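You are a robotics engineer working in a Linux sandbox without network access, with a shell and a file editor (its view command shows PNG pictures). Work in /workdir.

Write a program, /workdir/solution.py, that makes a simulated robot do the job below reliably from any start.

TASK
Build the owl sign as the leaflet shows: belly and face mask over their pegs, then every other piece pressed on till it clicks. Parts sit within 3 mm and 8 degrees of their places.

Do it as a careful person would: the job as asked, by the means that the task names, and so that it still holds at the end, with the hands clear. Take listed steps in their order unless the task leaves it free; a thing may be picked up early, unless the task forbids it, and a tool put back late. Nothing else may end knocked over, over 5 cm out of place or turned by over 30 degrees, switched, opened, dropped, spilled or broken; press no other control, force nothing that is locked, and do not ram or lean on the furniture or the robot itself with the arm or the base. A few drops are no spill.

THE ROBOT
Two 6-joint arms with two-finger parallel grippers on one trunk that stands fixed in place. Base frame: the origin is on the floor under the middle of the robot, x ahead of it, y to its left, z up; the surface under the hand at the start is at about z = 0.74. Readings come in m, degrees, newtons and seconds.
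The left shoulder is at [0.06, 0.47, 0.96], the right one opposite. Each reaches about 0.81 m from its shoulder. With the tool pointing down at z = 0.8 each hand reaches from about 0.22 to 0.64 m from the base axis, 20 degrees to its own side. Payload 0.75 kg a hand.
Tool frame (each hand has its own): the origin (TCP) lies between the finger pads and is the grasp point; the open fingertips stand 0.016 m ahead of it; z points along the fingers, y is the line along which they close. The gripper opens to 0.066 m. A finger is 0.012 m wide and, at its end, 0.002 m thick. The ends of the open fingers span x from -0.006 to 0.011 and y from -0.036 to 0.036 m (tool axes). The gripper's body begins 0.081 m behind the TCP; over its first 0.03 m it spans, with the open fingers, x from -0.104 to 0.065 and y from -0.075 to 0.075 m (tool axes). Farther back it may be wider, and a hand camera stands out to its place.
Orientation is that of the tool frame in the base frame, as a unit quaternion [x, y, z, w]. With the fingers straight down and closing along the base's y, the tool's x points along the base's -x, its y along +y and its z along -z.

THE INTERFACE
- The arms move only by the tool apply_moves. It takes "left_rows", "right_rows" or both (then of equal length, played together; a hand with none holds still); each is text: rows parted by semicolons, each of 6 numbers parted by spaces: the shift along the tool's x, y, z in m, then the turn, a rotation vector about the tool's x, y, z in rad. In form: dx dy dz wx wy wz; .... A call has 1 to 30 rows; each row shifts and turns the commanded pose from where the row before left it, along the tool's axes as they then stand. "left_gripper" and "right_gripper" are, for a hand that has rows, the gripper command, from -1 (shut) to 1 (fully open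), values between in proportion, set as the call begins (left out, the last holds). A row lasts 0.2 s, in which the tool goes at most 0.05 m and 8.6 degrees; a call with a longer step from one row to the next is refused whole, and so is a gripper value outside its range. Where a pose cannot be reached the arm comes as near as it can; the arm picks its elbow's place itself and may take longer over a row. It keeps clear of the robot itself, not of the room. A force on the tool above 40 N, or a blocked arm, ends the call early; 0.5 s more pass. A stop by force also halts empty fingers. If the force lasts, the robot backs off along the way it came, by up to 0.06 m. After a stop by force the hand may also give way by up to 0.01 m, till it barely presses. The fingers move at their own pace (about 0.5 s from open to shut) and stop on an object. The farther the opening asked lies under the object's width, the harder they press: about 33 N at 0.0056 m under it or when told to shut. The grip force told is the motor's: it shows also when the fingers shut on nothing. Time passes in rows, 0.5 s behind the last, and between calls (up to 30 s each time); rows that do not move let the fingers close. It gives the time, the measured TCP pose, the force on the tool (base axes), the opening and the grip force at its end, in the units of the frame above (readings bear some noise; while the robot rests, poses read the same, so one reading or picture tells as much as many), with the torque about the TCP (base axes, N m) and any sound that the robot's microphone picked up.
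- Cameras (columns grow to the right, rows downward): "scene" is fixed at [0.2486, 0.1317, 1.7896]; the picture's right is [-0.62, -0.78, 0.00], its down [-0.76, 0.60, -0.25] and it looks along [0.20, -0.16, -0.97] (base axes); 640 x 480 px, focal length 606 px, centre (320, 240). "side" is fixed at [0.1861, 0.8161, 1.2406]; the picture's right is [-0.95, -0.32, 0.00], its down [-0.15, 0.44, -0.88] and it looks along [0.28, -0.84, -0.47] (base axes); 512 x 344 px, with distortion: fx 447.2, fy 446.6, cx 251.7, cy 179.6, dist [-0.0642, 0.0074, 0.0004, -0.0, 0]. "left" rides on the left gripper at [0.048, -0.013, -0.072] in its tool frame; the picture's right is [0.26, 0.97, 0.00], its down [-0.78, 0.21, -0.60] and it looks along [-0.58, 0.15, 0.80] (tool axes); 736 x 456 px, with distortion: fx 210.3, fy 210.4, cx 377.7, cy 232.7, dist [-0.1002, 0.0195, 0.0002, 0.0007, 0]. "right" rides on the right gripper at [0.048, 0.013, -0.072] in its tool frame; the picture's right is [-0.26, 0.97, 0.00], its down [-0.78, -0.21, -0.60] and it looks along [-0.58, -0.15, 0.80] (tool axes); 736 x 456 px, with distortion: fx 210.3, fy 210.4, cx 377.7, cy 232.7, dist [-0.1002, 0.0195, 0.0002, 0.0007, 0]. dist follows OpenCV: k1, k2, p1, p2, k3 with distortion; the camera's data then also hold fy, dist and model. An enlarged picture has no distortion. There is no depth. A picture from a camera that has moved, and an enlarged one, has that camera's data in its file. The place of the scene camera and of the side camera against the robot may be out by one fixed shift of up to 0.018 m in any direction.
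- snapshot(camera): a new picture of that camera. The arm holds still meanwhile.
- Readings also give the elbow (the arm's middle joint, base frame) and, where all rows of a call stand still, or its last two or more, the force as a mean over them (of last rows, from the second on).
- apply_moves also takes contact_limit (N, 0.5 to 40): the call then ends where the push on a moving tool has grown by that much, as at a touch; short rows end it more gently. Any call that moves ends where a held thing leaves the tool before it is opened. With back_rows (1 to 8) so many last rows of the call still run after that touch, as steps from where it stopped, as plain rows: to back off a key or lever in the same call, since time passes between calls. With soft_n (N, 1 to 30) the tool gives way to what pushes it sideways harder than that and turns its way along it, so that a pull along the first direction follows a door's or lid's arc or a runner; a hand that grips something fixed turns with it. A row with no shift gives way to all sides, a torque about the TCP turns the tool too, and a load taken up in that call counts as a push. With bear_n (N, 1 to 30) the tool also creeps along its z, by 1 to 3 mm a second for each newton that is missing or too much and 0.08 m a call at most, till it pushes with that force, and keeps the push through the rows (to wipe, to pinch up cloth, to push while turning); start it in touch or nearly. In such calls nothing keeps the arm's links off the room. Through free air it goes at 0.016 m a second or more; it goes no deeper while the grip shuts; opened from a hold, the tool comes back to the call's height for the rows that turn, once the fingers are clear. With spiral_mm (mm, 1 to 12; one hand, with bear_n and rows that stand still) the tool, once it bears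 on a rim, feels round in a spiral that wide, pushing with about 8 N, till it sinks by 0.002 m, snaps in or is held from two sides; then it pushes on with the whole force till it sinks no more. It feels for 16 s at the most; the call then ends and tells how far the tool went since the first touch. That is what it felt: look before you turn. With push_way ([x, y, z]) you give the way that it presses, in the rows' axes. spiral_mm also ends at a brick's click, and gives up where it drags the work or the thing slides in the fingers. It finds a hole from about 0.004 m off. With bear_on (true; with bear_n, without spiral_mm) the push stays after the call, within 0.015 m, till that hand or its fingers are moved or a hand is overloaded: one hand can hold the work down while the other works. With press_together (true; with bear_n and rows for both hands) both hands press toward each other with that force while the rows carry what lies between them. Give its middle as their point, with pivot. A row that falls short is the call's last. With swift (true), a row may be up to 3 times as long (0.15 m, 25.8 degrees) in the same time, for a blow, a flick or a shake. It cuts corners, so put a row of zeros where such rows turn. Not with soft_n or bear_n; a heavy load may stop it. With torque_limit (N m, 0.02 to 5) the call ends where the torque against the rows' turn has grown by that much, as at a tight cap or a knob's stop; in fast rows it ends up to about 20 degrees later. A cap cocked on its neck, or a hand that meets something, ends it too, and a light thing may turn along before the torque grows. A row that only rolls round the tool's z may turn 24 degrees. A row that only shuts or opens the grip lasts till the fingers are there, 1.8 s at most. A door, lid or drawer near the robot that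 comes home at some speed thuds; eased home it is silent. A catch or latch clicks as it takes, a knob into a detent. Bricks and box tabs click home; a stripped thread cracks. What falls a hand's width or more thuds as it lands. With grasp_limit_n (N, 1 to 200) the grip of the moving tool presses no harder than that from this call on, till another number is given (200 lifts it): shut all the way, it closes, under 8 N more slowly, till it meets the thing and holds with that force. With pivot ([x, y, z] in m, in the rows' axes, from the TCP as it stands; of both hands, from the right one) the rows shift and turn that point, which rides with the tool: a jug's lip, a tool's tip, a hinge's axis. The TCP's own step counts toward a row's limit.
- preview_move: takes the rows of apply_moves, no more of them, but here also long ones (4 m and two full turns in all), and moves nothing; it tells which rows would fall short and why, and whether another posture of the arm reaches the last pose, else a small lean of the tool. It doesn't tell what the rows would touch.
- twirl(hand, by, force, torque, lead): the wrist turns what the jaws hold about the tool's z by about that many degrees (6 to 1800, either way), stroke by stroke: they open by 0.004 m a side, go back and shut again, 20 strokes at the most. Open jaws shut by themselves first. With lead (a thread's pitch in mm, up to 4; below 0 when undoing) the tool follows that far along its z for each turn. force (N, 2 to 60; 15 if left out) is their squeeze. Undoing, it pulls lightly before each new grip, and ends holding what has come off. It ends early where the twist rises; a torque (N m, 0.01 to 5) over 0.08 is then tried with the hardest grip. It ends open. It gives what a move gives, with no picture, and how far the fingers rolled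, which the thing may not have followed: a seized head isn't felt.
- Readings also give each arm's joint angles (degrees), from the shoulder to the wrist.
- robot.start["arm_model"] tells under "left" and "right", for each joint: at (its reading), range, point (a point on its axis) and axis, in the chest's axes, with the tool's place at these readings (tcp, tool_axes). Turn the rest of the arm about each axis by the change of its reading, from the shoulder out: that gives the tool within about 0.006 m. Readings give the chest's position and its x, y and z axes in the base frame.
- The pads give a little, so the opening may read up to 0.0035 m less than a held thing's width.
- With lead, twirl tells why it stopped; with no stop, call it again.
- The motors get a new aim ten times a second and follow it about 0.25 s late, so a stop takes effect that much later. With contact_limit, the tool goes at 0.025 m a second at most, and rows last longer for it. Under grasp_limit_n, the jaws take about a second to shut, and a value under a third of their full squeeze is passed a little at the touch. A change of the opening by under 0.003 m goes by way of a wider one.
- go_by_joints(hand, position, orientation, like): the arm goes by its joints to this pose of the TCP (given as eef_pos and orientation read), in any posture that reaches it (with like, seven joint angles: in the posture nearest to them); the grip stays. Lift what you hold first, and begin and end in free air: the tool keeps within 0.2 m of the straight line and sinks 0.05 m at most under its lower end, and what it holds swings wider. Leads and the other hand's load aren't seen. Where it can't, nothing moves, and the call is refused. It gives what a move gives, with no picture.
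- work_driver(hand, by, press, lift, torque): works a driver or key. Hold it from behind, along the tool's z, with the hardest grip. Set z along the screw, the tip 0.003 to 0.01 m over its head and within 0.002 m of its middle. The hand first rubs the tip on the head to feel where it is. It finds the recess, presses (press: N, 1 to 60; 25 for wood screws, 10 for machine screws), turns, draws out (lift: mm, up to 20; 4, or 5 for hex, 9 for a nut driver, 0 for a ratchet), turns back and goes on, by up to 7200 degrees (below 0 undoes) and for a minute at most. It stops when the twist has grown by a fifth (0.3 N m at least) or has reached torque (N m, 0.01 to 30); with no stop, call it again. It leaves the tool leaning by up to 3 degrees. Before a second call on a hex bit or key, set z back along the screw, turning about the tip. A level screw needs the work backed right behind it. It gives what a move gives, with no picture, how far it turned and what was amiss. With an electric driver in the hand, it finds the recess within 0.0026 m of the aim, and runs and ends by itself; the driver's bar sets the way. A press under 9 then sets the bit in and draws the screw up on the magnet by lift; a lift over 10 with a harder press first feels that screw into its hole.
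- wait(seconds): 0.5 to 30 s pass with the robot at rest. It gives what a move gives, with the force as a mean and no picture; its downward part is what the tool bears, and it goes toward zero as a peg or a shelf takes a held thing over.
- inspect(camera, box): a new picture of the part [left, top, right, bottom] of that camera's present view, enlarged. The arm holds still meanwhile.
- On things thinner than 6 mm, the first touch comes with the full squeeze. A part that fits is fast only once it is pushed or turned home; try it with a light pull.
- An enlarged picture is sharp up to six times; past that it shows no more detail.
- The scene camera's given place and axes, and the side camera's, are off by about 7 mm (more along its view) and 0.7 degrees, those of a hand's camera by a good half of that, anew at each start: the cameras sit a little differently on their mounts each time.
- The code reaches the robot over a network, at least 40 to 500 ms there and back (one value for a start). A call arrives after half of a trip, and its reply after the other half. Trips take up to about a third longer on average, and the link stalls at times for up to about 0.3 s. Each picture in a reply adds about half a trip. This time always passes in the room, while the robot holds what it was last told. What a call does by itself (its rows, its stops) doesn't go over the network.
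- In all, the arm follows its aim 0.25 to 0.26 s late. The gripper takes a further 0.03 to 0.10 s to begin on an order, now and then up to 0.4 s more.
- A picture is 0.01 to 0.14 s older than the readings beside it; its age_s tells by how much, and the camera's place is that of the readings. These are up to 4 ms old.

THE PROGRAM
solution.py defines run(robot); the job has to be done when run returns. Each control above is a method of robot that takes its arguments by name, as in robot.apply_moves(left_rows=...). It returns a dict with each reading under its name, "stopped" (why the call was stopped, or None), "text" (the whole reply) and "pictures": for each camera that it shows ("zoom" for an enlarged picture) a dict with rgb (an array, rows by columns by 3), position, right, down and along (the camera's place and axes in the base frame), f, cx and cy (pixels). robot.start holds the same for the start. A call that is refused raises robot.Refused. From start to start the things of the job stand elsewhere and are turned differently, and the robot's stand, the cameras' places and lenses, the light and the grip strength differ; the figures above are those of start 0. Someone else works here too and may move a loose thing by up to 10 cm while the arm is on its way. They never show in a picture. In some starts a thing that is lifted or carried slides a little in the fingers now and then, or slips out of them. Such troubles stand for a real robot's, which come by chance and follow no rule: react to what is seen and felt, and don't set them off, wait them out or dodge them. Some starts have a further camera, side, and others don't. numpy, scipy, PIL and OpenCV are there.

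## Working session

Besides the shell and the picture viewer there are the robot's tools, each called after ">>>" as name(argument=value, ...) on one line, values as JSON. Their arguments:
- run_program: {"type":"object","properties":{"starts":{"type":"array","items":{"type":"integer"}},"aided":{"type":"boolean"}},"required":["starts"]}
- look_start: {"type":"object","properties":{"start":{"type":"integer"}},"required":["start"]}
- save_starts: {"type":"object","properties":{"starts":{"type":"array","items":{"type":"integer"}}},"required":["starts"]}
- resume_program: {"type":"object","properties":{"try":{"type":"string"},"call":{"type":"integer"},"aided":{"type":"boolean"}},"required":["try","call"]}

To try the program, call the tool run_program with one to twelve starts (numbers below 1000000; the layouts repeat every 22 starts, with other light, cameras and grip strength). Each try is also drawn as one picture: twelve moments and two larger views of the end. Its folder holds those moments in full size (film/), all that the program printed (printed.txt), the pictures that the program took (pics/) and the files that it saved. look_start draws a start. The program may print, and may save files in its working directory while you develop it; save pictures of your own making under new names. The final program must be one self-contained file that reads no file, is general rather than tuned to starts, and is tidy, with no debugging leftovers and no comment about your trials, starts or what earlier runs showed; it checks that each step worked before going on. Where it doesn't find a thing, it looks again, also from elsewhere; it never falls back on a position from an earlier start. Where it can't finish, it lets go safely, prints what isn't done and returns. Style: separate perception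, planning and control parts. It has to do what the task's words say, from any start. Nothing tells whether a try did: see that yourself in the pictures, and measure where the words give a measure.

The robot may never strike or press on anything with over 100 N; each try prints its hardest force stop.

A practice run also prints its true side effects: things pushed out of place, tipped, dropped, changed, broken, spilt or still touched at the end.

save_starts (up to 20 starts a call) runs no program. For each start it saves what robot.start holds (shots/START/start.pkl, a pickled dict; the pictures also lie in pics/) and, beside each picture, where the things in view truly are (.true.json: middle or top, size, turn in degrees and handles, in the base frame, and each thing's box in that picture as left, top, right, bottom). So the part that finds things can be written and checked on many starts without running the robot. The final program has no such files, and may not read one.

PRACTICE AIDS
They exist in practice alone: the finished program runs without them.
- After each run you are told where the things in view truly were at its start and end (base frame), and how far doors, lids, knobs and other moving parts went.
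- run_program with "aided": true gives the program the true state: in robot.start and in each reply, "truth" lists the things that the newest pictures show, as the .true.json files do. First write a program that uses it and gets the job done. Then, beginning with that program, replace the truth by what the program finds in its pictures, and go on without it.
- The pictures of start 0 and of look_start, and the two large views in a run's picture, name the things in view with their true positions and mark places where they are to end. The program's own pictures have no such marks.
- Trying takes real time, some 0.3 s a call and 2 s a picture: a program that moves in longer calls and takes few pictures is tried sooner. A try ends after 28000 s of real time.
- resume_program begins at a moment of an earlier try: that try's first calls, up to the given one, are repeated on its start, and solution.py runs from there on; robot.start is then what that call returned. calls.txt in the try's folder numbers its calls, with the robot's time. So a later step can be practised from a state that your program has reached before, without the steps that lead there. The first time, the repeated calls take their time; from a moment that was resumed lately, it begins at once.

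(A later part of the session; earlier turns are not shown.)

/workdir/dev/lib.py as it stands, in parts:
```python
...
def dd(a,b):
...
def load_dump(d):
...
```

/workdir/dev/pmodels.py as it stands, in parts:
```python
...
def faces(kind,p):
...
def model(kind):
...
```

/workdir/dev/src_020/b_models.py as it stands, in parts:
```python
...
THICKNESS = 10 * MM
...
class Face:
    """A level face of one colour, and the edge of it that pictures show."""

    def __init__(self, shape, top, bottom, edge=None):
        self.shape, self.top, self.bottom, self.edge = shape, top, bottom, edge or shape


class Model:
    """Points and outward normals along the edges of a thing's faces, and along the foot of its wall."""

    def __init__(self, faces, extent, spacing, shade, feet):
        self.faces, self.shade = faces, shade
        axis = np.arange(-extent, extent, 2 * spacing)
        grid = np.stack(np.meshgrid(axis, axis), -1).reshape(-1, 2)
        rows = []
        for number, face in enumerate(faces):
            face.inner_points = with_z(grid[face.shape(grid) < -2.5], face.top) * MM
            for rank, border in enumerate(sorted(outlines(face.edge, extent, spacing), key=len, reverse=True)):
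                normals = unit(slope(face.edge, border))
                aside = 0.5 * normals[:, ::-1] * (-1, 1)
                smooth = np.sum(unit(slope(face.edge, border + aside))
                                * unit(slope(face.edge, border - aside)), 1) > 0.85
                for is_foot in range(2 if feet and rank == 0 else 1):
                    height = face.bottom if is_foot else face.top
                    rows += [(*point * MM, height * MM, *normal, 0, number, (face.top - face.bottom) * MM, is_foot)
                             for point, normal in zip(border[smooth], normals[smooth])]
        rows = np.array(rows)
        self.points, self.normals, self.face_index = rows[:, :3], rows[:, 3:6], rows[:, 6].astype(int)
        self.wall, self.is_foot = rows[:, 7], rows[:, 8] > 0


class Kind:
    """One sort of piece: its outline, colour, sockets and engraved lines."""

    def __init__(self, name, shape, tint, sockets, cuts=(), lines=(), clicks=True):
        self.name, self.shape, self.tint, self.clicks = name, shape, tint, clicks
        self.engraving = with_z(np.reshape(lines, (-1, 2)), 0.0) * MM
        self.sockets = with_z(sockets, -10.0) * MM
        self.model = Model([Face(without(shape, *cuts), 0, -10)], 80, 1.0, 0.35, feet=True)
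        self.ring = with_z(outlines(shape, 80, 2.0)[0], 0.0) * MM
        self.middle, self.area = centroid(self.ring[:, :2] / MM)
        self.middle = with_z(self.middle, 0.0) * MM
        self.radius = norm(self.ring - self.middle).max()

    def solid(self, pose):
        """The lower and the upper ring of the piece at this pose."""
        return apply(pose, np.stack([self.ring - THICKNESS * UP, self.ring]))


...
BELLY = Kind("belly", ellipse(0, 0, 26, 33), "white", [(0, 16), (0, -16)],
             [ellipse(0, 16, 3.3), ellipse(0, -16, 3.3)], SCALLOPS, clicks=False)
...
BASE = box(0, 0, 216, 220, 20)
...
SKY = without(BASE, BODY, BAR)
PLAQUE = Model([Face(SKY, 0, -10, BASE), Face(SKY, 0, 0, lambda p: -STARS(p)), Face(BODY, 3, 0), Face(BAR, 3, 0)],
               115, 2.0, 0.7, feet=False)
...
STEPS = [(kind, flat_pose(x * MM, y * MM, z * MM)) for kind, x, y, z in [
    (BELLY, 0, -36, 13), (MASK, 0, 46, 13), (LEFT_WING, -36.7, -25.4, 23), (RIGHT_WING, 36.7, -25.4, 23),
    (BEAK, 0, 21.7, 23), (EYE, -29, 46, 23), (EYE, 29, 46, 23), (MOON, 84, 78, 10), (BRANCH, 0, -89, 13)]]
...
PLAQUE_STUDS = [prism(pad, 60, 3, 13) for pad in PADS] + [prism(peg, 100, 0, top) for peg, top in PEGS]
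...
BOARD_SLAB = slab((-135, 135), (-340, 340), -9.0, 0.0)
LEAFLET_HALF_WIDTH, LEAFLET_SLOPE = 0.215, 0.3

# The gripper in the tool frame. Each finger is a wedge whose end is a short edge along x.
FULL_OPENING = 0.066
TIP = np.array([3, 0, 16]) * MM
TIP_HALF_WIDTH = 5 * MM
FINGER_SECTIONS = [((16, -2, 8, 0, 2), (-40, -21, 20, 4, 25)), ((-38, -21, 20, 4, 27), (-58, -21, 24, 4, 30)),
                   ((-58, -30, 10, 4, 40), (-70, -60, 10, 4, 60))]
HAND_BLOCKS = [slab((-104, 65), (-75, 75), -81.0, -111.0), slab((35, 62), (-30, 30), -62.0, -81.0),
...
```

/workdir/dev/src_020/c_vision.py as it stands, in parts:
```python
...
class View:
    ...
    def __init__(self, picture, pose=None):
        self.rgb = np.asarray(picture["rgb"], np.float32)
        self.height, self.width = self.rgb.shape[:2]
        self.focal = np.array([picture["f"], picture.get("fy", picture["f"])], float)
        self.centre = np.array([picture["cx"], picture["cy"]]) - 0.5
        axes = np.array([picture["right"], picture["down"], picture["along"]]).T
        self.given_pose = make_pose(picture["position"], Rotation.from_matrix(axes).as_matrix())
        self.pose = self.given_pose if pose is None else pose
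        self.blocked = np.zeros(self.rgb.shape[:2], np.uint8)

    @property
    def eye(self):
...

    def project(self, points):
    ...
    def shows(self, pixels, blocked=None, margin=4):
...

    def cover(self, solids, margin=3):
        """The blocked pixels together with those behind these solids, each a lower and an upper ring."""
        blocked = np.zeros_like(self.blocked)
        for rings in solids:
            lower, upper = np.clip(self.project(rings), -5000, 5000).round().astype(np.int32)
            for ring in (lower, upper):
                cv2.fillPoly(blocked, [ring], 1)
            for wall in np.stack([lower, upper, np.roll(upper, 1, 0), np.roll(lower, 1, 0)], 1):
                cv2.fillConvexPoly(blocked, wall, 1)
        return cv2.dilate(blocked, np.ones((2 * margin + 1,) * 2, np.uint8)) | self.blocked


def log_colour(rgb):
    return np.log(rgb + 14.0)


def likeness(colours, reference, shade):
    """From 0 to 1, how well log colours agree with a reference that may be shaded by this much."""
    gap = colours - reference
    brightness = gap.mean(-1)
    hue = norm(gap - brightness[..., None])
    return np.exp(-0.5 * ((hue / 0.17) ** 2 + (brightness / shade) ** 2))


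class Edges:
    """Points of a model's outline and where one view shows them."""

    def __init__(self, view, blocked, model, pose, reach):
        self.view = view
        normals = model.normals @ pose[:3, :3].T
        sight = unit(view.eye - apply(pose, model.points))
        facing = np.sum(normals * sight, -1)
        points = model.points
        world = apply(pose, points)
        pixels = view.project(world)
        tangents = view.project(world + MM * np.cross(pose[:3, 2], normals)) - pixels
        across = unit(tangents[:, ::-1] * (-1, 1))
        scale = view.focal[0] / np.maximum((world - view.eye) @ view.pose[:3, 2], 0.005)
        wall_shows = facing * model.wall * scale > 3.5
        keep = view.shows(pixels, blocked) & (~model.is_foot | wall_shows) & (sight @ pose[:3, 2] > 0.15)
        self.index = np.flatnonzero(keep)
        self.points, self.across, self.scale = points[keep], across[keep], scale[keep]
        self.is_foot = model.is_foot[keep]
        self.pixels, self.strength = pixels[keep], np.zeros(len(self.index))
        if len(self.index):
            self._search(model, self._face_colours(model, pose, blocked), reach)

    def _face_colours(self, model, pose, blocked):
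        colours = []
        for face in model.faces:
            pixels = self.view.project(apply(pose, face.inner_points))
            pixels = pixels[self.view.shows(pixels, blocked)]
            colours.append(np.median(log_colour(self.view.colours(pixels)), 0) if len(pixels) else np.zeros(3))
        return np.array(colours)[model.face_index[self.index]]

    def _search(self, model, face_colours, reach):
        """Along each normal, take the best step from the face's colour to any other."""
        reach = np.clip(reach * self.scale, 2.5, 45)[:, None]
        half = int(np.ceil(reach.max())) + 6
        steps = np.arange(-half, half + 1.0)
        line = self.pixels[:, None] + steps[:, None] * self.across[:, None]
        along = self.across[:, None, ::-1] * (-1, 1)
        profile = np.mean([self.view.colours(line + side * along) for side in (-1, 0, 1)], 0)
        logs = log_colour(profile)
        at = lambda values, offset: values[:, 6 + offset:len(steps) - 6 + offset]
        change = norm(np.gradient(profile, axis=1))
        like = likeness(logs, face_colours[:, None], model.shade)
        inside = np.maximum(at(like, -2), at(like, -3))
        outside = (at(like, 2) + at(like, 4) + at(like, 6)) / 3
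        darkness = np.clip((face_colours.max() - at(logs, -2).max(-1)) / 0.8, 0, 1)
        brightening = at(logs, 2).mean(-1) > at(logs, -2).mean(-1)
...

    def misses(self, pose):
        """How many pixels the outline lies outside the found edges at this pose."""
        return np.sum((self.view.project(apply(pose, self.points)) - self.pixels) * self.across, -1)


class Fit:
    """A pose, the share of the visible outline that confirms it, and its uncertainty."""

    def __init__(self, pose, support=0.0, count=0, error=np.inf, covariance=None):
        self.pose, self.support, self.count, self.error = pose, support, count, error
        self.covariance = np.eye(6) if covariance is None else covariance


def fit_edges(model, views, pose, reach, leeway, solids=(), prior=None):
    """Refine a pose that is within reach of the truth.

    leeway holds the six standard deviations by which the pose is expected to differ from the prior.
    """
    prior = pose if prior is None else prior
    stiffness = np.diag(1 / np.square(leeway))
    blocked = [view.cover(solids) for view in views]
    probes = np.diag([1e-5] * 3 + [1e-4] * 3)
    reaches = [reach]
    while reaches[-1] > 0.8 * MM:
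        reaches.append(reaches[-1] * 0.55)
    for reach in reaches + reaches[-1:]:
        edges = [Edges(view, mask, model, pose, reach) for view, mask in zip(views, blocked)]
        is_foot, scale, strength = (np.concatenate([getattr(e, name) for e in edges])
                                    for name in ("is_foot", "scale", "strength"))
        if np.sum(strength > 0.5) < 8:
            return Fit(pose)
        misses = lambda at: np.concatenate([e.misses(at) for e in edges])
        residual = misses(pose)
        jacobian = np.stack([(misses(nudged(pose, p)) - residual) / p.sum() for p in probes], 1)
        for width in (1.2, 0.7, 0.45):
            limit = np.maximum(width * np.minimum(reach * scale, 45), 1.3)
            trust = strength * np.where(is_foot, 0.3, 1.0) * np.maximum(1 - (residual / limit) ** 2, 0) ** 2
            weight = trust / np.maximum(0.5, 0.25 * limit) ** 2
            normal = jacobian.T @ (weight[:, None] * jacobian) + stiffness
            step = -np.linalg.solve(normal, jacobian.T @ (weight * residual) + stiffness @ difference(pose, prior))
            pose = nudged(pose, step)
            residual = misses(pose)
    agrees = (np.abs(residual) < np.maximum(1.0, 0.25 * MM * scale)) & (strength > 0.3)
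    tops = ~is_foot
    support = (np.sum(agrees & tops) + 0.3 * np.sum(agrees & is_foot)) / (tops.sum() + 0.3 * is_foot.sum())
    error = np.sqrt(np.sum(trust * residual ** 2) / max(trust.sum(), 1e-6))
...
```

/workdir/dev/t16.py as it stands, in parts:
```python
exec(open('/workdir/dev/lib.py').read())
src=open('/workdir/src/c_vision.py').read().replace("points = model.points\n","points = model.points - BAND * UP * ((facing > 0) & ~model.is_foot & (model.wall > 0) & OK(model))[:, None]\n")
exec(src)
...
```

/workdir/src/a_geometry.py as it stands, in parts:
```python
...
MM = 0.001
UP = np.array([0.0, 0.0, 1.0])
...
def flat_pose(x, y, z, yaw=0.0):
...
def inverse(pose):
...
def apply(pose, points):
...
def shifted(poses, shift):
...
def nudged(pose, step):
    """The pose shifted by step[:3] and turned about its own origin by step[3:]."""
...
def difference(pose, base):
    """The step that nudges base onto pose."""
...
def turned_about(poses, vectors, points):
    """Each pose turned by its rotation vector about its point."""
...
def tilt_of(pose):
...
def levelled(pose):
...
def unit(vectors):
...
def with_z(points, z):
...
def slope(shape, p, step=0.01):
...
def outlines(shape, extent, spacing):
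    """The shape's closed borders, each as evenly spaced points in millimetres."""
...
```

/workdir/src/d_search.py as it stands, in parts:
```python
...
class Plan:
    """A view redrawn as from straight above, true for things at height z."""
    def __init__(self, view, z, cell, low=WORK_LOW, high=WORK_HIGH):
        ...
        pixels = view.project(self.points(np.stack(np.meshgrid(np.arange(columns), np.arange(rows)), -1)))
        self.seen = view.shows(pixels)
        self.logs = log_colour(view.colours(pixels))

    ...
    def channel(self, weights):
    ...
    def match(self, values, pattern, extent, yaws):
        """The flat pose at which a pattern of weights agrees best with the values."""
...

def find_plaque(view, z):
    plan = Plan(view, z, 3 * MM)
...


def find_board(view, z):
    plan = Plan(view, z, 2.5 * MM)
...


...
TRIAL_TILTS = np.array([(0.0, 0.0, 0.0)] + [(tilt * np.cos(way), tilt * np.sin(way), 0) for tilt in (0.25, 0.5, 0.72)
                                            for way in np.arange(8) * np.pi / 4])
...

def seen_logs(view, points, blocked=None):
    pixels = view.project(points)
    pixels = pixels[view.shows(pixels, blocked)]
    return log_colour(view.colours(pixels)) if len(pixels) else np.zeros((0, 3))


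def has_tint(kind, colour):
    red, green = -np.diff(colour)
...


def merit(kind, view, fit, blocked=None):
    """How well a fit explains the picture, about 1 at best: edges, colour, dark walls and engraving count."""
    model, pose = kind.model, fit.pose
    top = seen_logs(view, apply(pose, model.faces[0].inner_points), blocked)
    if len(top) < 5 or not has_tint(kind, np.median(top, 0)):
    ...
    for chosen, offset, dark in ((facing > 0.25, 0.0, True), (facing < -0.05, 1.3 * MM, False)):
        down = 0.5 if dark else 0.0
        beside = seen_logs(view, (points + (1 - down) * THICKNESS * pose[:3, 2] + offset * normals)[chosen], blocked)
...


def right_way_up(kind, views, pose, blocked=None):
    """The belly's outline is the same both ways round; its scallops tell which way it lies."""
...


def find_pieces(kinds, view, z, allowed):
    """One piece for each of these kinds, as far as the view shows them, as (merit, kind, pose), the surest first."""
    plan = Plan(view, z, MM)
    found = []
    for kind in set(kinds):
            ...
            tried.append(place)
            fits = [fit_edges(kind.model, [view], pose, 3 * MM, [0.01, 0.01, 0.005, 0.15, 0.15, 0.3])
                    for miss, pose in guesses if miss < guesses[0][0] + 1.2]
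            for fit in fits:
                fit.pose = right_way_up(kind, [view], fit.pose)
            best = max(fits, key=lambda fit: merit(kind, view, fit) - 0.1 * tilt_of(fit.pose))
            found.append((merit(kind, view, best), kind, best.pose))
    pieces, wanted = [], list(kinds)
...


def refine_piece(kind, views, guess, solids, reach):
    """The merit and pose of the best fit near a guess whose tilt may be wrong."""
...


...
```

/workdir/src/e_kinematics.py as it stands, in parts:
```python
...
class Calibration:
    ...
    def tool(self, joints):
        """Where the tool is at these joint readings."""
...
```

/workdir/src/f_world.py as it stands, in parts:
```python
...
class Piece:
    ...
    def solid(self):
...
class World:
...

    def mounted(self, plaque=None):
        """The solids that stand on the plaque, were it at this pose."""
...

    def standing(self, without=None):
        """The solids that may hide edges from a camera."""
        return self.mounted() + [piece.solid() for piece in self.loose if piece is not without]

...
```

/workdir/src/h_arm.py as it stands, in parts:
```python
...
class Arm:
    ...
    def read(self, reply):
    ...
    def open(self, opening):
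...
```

View /workdir/view/m.png

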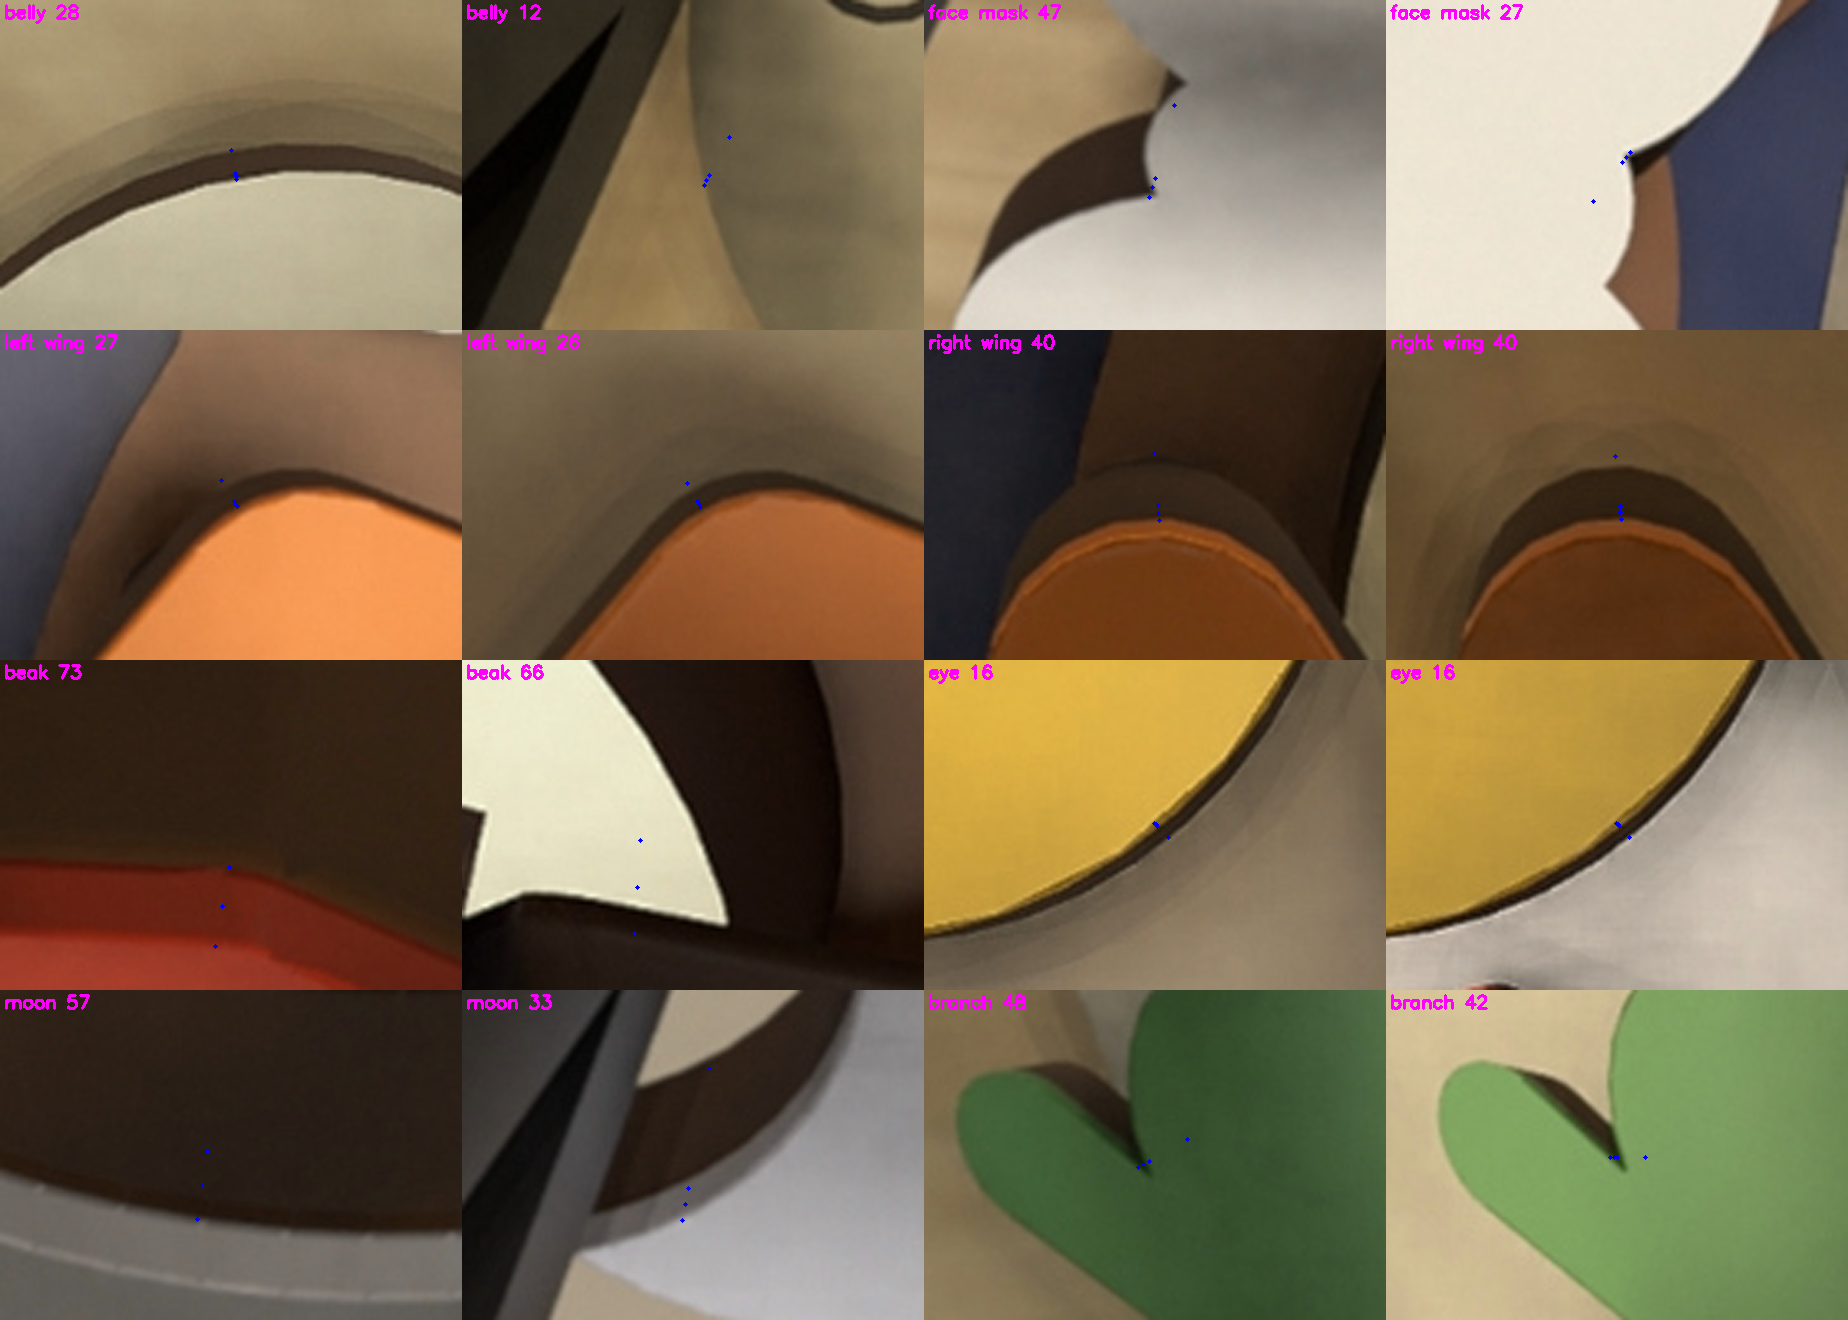

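```bash
cd /workdir && python3 - <<'E'
p='src/b_models.py'; s=open(p).read()
s=s.replace('''    """A level face of one colour, and the edge of it that pictures show."""

    def __init__(self, shape, top, bottom, edge=None):
        self.shape, self.top, self.bottom, self.edge = shape, top, bottom, edge or shape
''','''    """A level face of one colour, and the edge of it that pictures show."""

    def __init__(self, shape, top, bottom, edge=None):
        self.shape, self.top, self.bottom, self.edge = shape, top, bottom, edge or shape
''')
a=s.index("class Model:"); b=s.index("class Kind:")
s=s[:a]+'''class Model:
    """Points and outward normals along the edges of a thing's faces, and along the foot of its wall.

    The colour of the top runs down the outer wall by the height of the band.
    """

    def __init__(self, faces, extent, spacing, shade, feet, band=0.0):
        axis = np.arange(-extent, extent, 2 * spacing)
        grid = np.stack(np.meshgrid(axis, axis), -1).reshape(-1, 2)
        self.inner_points = [with_z(grid[face.shape(grid) < -2.5], face.top) * MM for face in faces]
        self.shade, self.floor = shade, -band
        rows = []
        for number, face in enumerate(faces):
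            for rank, border in enumerate(sorted(outlines(face.edge, extent, spacing), key=len, reverse=True)):
                normals = unit(slope(face.edge, border))
                aside = 0.5 * normals[:, ::-1] * (-1, 1)
                smooth = np.sum(unit(slope(face.edge, border + aside))
                                * unit(slope(face.edge, border - aside)), 1) > 0.85
                for is_foot in range(2 if feet and rank == 0 else 1):
                    height, paint = (face.bottom, 0) if is_foot else (face.top, band * (rank == 0))
                    rows += [(*point * MM, height * MM, *normal, 0, number, paint, is_foot)
                             for point, normal in zip(border[smooth], normals[smooth])]
        rows = np.array(rows)
        self.points, self.normals, self.face_index = rows[:, :3], rows[:, 3:6], rows[:, 6].astype(int)
        self.band, self.is_foot = rows[:, 7], rows[:, 8] > 0

    def top_at(self, place):
        """A sparser model of the top alone, moved to this place."""
        moved, keep = copy.copy(self), np.flatnonzero(~self.is_foot)[::3]
        moved.points, moved.normals = apply(place, self.points[keep]), self.normals[keep] @ place[:3, :3].T
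        moved.face_index, moved.band, moved.is_foot = self.face_index[keep], self.band[keep], self.is_foot[keep]
        moved.inner_points = [apply(place, points) for points in self.inner_points]
        moved.floor = self.floor + place[2, 3]
        return moved


'''+s[b:]
s=s.replace("80, 1.0, 0.35, feet=True)","80, 1.0, 0.35, feet=True, band=2 * MM * clicks)")
open(p,'w').write(s)

p='src/c_vision.py'; s=open(p).read()
s=s.replace('''        self.blocked = np.zeros(self.rgb.shape[:2], np.uint8)
''','''        self.blocked = np.zeros(self.rgb.shape[:2], np.uint8)
        self.foreground = []
''')
a=s.index("    def cover("); b=s.index("def log_colour")
s=s[:a]+'''    def cover(self, solids=(), plane=None):
        """The pixels that are missing, or lie behind the foreground or these solids, as far as over the plane."""
        blocked = self.blocked.copy()
        for group, margin in ((solids, 3), (self.foreground, 2 + int(0.012 * self.focal[0]))):
            behind = np.zeros_like(blocked)
            for rings in group if plane is None else parts_over(plane, group):
                lower, upper = np.clip(self.project(rings), -5000, 5000).round().astype(np.int32)
                for ring in (lower, upper):
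                    cv2.fillPoly(behind, [ring], 1)
                for wall in np.stack([lower, upper, np.roll(upper, 1, 0), np.roll(lower, 1, 0)], 1):
                    cv2.fillConvexPoly(behind, wall, 1)
            blocked |= cv2.dilate(behind, np.ones((2 * margin + 1,) * 2, np.uint8))
        return blocked


def parts_over(plane, solids):
    """What rises over the plane z = 0 of this pose, of solids that are each a lower and an upper ring."""
    for lower, upper in solids:
        low, high = ((ring - plane[:3, 3]) @ plane[:3, 2] for ring in (lower, upper))
        if max(low.max(), high.max()) > 2.5 * MM:
            share = np.clip(-low / np.maximum(high - low, 1e-6), 0, 1)
            yield np.stack([lower + share[:, None] * (upper - lower), upper])


'''+s[b:]
a=s.index("class Edges:"); b=s.index("        reach = np.clip(reach * self.scale")
s=s[:a]+'''class Edges:
    """Points of a model's outline and where one view shows them, given what hides its top and its foot."""

    def __init__(self, view, hidden, model, pose, reach):
        self.view = view
        normals = model.normals @ pose[:3, :3].T
        sight = unit(view.eye - apply(pose, model.points))
        facing = np.sum(normals * sight, -1)
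        band = model.band * (facing > 0)
        points = model.points - band[:, None] * UP
        world = apply(pose, points)
        pixels = view.project(world)
        tangents = view.project(world + MM * np.cross(pose[:3, 2], normals)) - pixels
        across = unit(tangents[:, ::-1] * (-1, 1))
        scale = view.focal[0] / np.maximum((world - view.eye) @ view.pose[:3, 2], 0.005)
        foot_shows = view.shows(pixels, hidden[-1]) & (facing * THICKNESS * scale > 4)
        keep = np.where(model.is_foot, foot_shows, view.shows(pixels, hidden[0])) & (sight @ pose[:3, 2] > 0.1)
        self.points, self.across, self.scale = points[keep], across[keep], scale[keep]
        self.pixels, self.is_foot, self.strength = pixels[keep], model.is_foot[keep], np.zeros(keep.sum())
        if keep.any():
            colours = [seen_logs(view, apply(pose, inner), hidden[0]) for inner in model.inner_points]
            colours = np.array([np.median(logs, 0) if len(logs) else np.zeros(3) for logs in colours])
            shade = np.where(band * facing * scale > 1.5, 0.8, model.shade)
            self._search(colours[model.face_index[keep]], shade[keep, None], reach)

    def _search(self, face_colours, shade, reach):
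        """Along each normal, take the best step from the face's colour to any other."""
'''+s[b:]
s=s.replace("face_colours[:, None], model.shade)","face_colours[:, None], shade)")
s=s.replace('''def likeness(''','''def seen_logs(view, points, blocked=None):
    pixels = view.project(points)
    pixels = pixels[view.shows(pixels, blocked)]
    return log_colour(view.colours(pixels)) if len(pixels) else np.zeros((0, 3))


def likeness(''')
a=s.index("class Fit:")
s=s[:a]+'''class Fit:
    """A pose, the share and number of visible outline points that confirm it, and their error in pixels."""

    def __init__(self, pose, support=0.0, count=0, error=np.inf):
        self.pose, self.support, self.count, self.error = pose, support, count, error


def fit_edges(models, view, pose, reach, leeway, solids=(), prior=None, axes=np.eye(3)):
    """Refine the pose of models that are fixed to each other, starting within reach of the truth.

    leeway holds the standard deviations, along and about the axes, by which it may differ from the prior.
    """
    prior = pose if prior is None else prior
    whiten = np.kron(np.eye(2), axes.T) / np.array(leeway)[:, None]
    stiffness = whiten.T @ whiten
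    hidden = {floor: [view.cover(solids, pose @ flat_pose(0, 0, floor))] for floor in {m.floor for m in models}}
    if models[0].is_foot.any():
        hidden[models[0].floor].append(view.cover(solids))
    probes = np.diag([1e-5] * 3 + [1e-4] * 3)
    reaches = [reach]
    while reaches[-1] > 0.8 * MM:
        reaches.append(reaches[-1] * 0.55)
    for reach in reaches + reaches[-1:]:
        edges = [Edges(view, hidden[model.floor], model, pose, reach) for model in models]
        points, pixels, across, is_foot, scale, strength = (
            np.concatenate([getattr(e, name) for e in edges])
            for name in ("points", "pixels", "across", "is_foot", "scale", "strength"))
        if np.sum(strength > 0.5) < 8:
            return Fit(pose)
        misses = lambda at: np.sum((view.project(apply(at, points)) - pixels) * across, -1)
        residual = misses(pose)
        jacobian = np.stack([(misses(nudged(pose, p)) - residual) / p.sum() for p in probes], 1)
        for width in (1.2, 0.7, 0.45):
            limit = np.maximum(width * np.minimum(reach * scale, 45), 1.3)
            trust = strength * np.where(is_foot, 0.3, 1.0) * np.maximum(1 - (residual / limit) ** 2, 0) ** 2
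            weight = trust / np.maximum(np.maximum(0.5, 0.25 * limit), 0.2 * MM * scale) ** 2
            normal = jacobian.T @ (weight[:, None] * jacobian) + stiffness
            step = -np.linalg.solve(normal, jacobian.T @ (weight * residual) + stiffness @ difference(pose, prior))
            pose = nudged(pose, step)
            residual = misses(pose)
    agrees = (np.abs(residual) < np.maximum(1.0, 0.25 * MM * scale)) & (strength > 0.3)
    support = np.average(agrees, weights=np.where(is_foot, 0.3, 1.0))
    error = np.sqrt(np.sum(trust * (residual / np.maximum(1.0, 0.25 * MM * scale)) ** 2) / max(trust.sum(), 1e-6))
    return Fit(pose, support, int(np.sum(agrees & ~is_foot)), error)
'''
s=s.replace('''
    def misses(self, pose):
        """How many pixels the outline lies outside the found edges at this pose."""
        return np.sum((self.view.project(apply(pose, self.points)) - self.pixels) * self.across, -1)
''','')
s=s.replace("and their error in pixels.","and their relative error.")
open(p,'w').write(s)

p='src/d_search.py'; s=open(p).read()
a=s.index("def seen_logs"); b=s.index("def has_tint"); s=s[:a]+s[b:]
s=s.replace("self.seen = view.shows(pixels)","self.seen = view.shows(pixels, view.cover())")
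a=s.index("def find_plaque"); b=s.index("def find_board")
s=s[:a]+'''def guess_plaque(view, z):
    plan = Plan(view, z, 3 * MM)
    blueness = np.clip((plan.channel((-1, 0, 1)) - 0.1) / 0.15, -1, 1)
    return plan.match(blueness, lambda p: -np.sign(SKY(p)) * (BASE(p) < 12), 0.165, np.radians(np.arange(0, 360, 6)))


'''+s[b:]
s=s.replace("def merit(kind, view, fit, blocked=None):","def merit(kind, view, fit, blocked):")
s=s.replace("model.faces[0].inner_points","model.inner_points[0]")
s=s.replace("down = 0.5 if dark else 0.0","down = 0.6 if dark else 0.0")
a=s.index("def right_way_up"); b=s.index("def find_pieces")
s=s[:a]+'''def right_way_up(kind, view, pose, blocked):
    """The belly's outline is the same both ways round; its scallops tell which way it lies."""
    if kind is not BELLY:
        return pose
    ways = [pose, pose @ flat_pose(0, 0, 0, np.pi)]
    pixels = view.project(np.array([apply(way, kind.engraving) for way in ways]))
    return ways[np.argmin(np.sum(log_colour(view.colours(pixels)).mean(-1) * view.shows(pixels, blocked).all(0), 1))]


'''+s[b:]
s=s.replace("    plan = Plan(view, z, MM)\n","    plan, blocked = Plan(view, z, MM), view.cover()\n")
s=s.replace("fit_edges(kind.model, [view], pose, 3 * MM,","fit_edges([kind.model], view, pose, 3 * MM,")
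s=s.replace("right_way_up(kind, [view], fit.pose)","right_way_up(kind, view, fit.pose, blocked)")
s=s.replace("merit(kind, view, fit) - 0.1","merit(kind, view, fit, blocked) - 0.1").replace("merit(kind, view, best), kind","merit(kind, view, best, blocked), kind")
a=s.index("def refine_piece")
s=s[:a]+'''def refine_piece(kind, view, guess, solids, reach):
    """The merit and pose of the best fit near a guess whose tilt may be wrong."""
    middle = apply(guess, kind.middle)
    level = shifted(levelled(guess), middle - apply(levelled(guess), kind.middle))
    starts = [guess, level] + [turned_about(level, tilt, middle) for tilt in TRIAL_TILTS[9:17]]
    blocked = view.cover(solids, guess)
    best, pose = -np.inf, guess
    for rank, start in enumerate(starts):
        if rank < 2 or best < 0.85:
            fit = fit_edges([kind.model], view, start, reach, [0.01, 0.01, 0.006, 0.2, 0.2, 0.3], solids)
            fit.pose = right_way_up(kind, view, fit.pose, blocked)
            score = merit(kind, view, fit, blocked) - 0.05 * tilt_of(fit.pose)
            if score > best:
                best, pose = score, fit.pose
    return best, pose


def between_fingers(kind, pose, tool):
    """The piece's pose shifted along the line of closing till it lies midway between the fingertips."""
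    ring = apply(inverse(tool) @ pose, kind.ring - 0.6 * THICKNESS * UP) - TIP
    span = ring[np.abs(ring[:, 0]) <= max(TIP_HALF_WIDTH, np.abs(ring[:, 0]).min()), 1]
    return shifted(pose, -(span.max() + span.min()) / 2 * tool[:3, 1])


def refine_load(kind, view, guess, tool):
    """The best fit of a held piece, which may have turned or sagged between the fingers."""
    best, tip = Fit(guess), apply(tool, TIP)
    for spin, sag in sorted(itertools.product(np.arange(-4, 5) * 0.17, (0, -0.25, 0.25)), key=norm):
        if best.support < 0.8:
            start = between_fingers(kind, turned_about(guess, spin * guess[:3, 2] + sag * tool[:3, 1], tip), tool)
            fit = fit_edges([kind.model], view, start, 3.5 * MM, [2.5 * MM, 1.5 * MM, 2 * MM, 0.06, 0.1, 0.1],
                            axes=tool[:3, :3])
            if fit.support > best.support + 0.1 * (best.support > 0):
                best = fit
    return best


def refine_plaque(view, guess, done, doubt):
    """The best fit of the plaque and the pieces on it, near a guess that may be off by as much as doubt."""
    models = [PLAQUE] + [kind.model.top_at(place) for kind, place in done if kind.clicks]
    best = Fit(guess)
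    for x, y in sorted(itertools.product((0, -1, 1), repeat=2), key=norm):
        if best.support < 0.75:
            fit = Fit(shifted(guess, (doubt * x, doubt * y, 0)))
            for reach, leeway in ((max(0.7 * doubt, 3 * MM), (2 * doubt, 8 * doubt)), (2 * MM, (0.01, 0.05))):
                fit = fit_edges(models, view, fit.pose, reach, np.repeat(leeway, 3), mounted(fit.pose, done))
            best = max(best, fit, key=lambda one: one.support)
    return best
'''
open(p,'w').write(s)

p='src/b_models.py'; s=open(p).read()
s=s.replace('''LEAFLET_HALF_WIDTH, LEAFLET_SLOPE = 0.215, 0.3
''','''LEAFLET_HALF_WIDTH, LEAFLET_SLOPE = 0.215, 0.3


def mounted(plaque, done):
    """The solids that stand on the plaque at this pose once these steps are done."""
    return [apply(plaque, stud) for stud in PLAQUE_STUDS] + [kind.solid(plaque @ place) for kind, place in done]

''')
open(p,'w').write(s)
p='src/f_world.py'; s=open(p).read()
a=s.index("    def mounted"); b=s.index("    def standing"); s=s[:a]+s[b:]
s=s.replace("self.mounted() +","mounted(self.plaque, self.done) +")
open(p,'w').write(s)
E
cat > dev/t17.py <<'E'
exec(open('/workdir/dev/lib.py').read())
# old dumps: rebuild the foreground from the calls is not possible, so only the band and parts are tested here
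D=[e for s in (2,7,8,13) for e in load_dump(f'021_start{s}')]
for e in D: e['view'].foreground=[]
for e in D:
    if e['tag']=='plaque' and len(e['solids'])>15:
        done=STEPS[:len(e['solids'])-14]; t=time.time(); f=refine_plaque(e['view'],e['guess'],done,4*MM)
        print(e['run'],e['n'],len(done),f'{f.support:.2f} {f.count} {f.error:.2f}',dd(f.pose,e['pose']),f'{time.time()-t:.1f}')
E
python3 dev/t17.py | awk 'NR%2==0 || $3==8'
```

```text
021_start2 155 2 0.97 301 0.22 [-0.  0.  0. -0.  0. -0.] 0.1
021_start2 208 3 0.97 459 0.16 [ 0.    0.07  0.04 -0.04  0.01 -0.03] 0.2
021_start2 248 4 0.98 519 0.16 [-0.01  0.03  0.01 -0.02 -0.   -0.01] 0.1
021_start2 280 5 0.91 896 0.19 [-0.01 -0.04 -0.2   0.09 -0.13  0.02] 0.2
021_start2 315 6 0.92 958 0.19 [ 0.03 -0.05 -0.36  0.05 -0.16  0.02] 0.3
021_start2 351 7 0.92 1015 0.20 [ 0.07 -0.06 -0.54  0.06 -0.19  0.02] 0.3
021_start2 415 8 0.92 1051 0.21 [ 0.13 -0.08 -0.71  0.02 -0.22  0.03] 0.3
021_start2 452 8 0.80 247 0.19 [ 0.18  0.22 -0.08 -0.2   0.05 -0.18] 0.2
021_start2 469 8 0.84 201 0.21 [-0.03  0.04 -0.27 -0.47  0.08 -0.04] 0.2
021_start2 470 8 0.00 0 inf [0. 0. 0. 0. 0. 0.] 0.6
021_start2 487 8 0.92 1048 0.21 [ 0.12 -0.08 -0.66  0.03 -0.21  0.03] 0.3
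021_start2 502 8 0.81 229 0.18 [ 0.14  0.19 -0.11 -0.16  0.   -0.17] 0.2
021_start2 503 8 0.80 227 0.18 [ 0.19  0.21 -0.16 -0.18 -0.   -0.19] 0.2
021_start2 519 8 0.92 1048 0.21 [ 0.11 -0.07 -0.64  0.03 -0.22  0.03] 0.3
021_start2 533 8 0.80 253 0.19 [-0.05  0.06  0.06 -0.08  0.02 -0.06] 0.2
021_start7 161 2 0.99 539 0.17 [ 0.   -0.01  0.    0.    0.01  0.  ] 0.1
021_start7 197 3 0.98 551 0.20 [-0.05  0.03  0.04 -0.03 -0.02 -0.03] 0.1
021_start7 234 4 0.90 330 0.26 [ 0.02  0.13  0.09 -0.11  0.05  0.01] 0.1
021_start7 272 4 0.94 897 0.23 [-0.11  0.04  0.35  0.02  0.04  0.02] 0.2
021_start7 298 4 0.94 896 0.23 [-0.08  0.04  0.31  0.03  0.04  0.02] 0.2
021_start7 338 4 0.94 900 0.23 [-0.08  0.04  0.29  0.02  0.04  0.02] 0.2
021_start8 146 2 0.99 423 0.19 [ 0.   -0.01  0.    0.    0.    0.  ] 0.1
021_start8 179 3 0.94 312 0.28 [-0.02  0.09  0.07 -0.07  0.01 -0.03] 0.1
021_start8 234 4 0.99 593 0.21 [-0.   -0.01  0.02  0.01  0.    0.  ] 0.2
021_start8 269 5 0.98 373 0.25 [-0.15 -0.33  0.1   0.23 -0.02  0.04] 0.1
021_start8 304 6 0.98 632 0.25 [-0.03  0.14  0.1  -0.12  0.02 -0.03] 0.2
021_start8 361 7 0.91 613 0.25 [-0.02  0.12  0.17 -0.12 -0.03 -0.08] 0.2
021_start8 380 8 0.93 1052 0.25 [ 0.06  0.18 -0.26 -0.34 -0.1  -0.09] 0.3
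021_start8 398 8 0.74 217 0.24 [ 0.19  0.29 -0.25 -0.17 -0.07 -0.23] 1.9
021_start8 399 8 0.31 99 0.36 [-3.65 -5.36  4.45 -0.02  1.15  0.11] 2.1
021_start8 416 8 0.93 1048 0.25 [ 0.04  0.17 -0.2  -0.34 -0.09 -0.08] 0.3
021_start8 432 8 0.78 225 0.26 [ 0.1   0.28  0.1  -0.23  0.13 -0.18] 0.2
021_start8 433 8 0.23 85 0.35 [ 1.55 -4.59 -2.09 -2.5  -0.47 -3.37] 2.2
021_start8 451 8 0.93 1050 0.25 [ 0.02  0.16 -0.17 -0.35 -0.1  -0.08] 0.3
021_start8 467 8 0.77 227 0.25 [ 0.39  0.41 -0.45 -0.24 -0.09 -0.3 ] 0.2
021_start8 468 8 0.27 92 0.34 [-1.45 -4.61  2.28 -0.31  0.71 -0.58] 2.0
021_start8 478 8 0.93 1050 0.25 [ 0.04  0.17 -0.2  -0.34 -0.09 -0.08] 0.3
021_start8 496 8 0.87 370 0.28 [ 0.09  0.05  0.41  0.12  0.19 -0.05] 0.2
021_start13 127 2 0.90 801 0.21 [ 0.01 -0.01 -0.03  0.01 -0.    0.  ] 0.1
021_start13 164 3 0.91 855 0.20 [-0.09  0.07  0.34  0.05  0.04  0.  ] 0.2
021_start13 197 4 0.91 886 0.19 [-0.07  0.05  0.28  0.07  0.02  0.  ] 0.2
021_start13 252 5 0.92 913 0.19 [-0.01 -0.01  0.1   0.07 -0.    0.01] 0.3
021_start13 290 6 0.91 958 0.20 [-0.08  0.05  0.31  0.09  0.02  0.01] 0.3
021_start13 327 7 0.91 1015 0.21 [-0.13  0.08  0.47  0.13  0.04  0.01] 0.3
021_start13 389 8 0.92 1056 0.22 [-0.23  0.12  0.75  0.18  0.06  0.03] 0.3
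021_start13 432 8 0.91 456 0.31 [-0.05 -0.1   0.46  0.18  0.16  0.05] 0.2
```

```bash
cd /workdir && ls && wc -l src/*.py dev/*.py
```

```text
dev
pics
runs
shots
solution.py
src
start0
view
   202 src/a_geometry.py
   165 src/b_models.py
   189 src/c_vision.py
    49 src/d_cameras.py
   231 src/d_search.py
   104 src/e_kinematics.py
   103 src/f_world.py
   253 src/g_planner.py
   157 src/h_arm.py
   339 src/i_task.py
    25 dev/colours.py
   113 dev/debug.py
    11 dev/exp5.py
     6 dev/exp6.py
    24 dev/exp7.py
    16 dev/exp8.py
    20 dev/exp9.py
    26 dev/exp_base.py
    40 dev/kin0.py
    18 dev/lay.py
    45 dev/leaf.py
    26 dev/lib.py
    16 dev/mont.py
    16 dev/overview.py
    30 dev/pegs.py
    14 dev/plot.py
    63 dev/pmodels.py
    29 dev/rect.py
    19 dev/rect2.py
    77 dev/refine.py
    29 dev/t1.py
     8 dev/t10.py
    18 dev/t11.py
    18 dev/t12.py
    30 dev/t13.py
    16 dev/t14.py
    15 dev/t15.py
    14 dev/t16.py
     8 dev/t17.py
    25 dev/t2.py
    21 dev/t3.py
    25 dev/t4.py
    32 dev/t5.py
    13 dev/t6.py
    12 dev/t7.py
    14 dev/t8.py
     6 dev/t9.py
  2730 total
```

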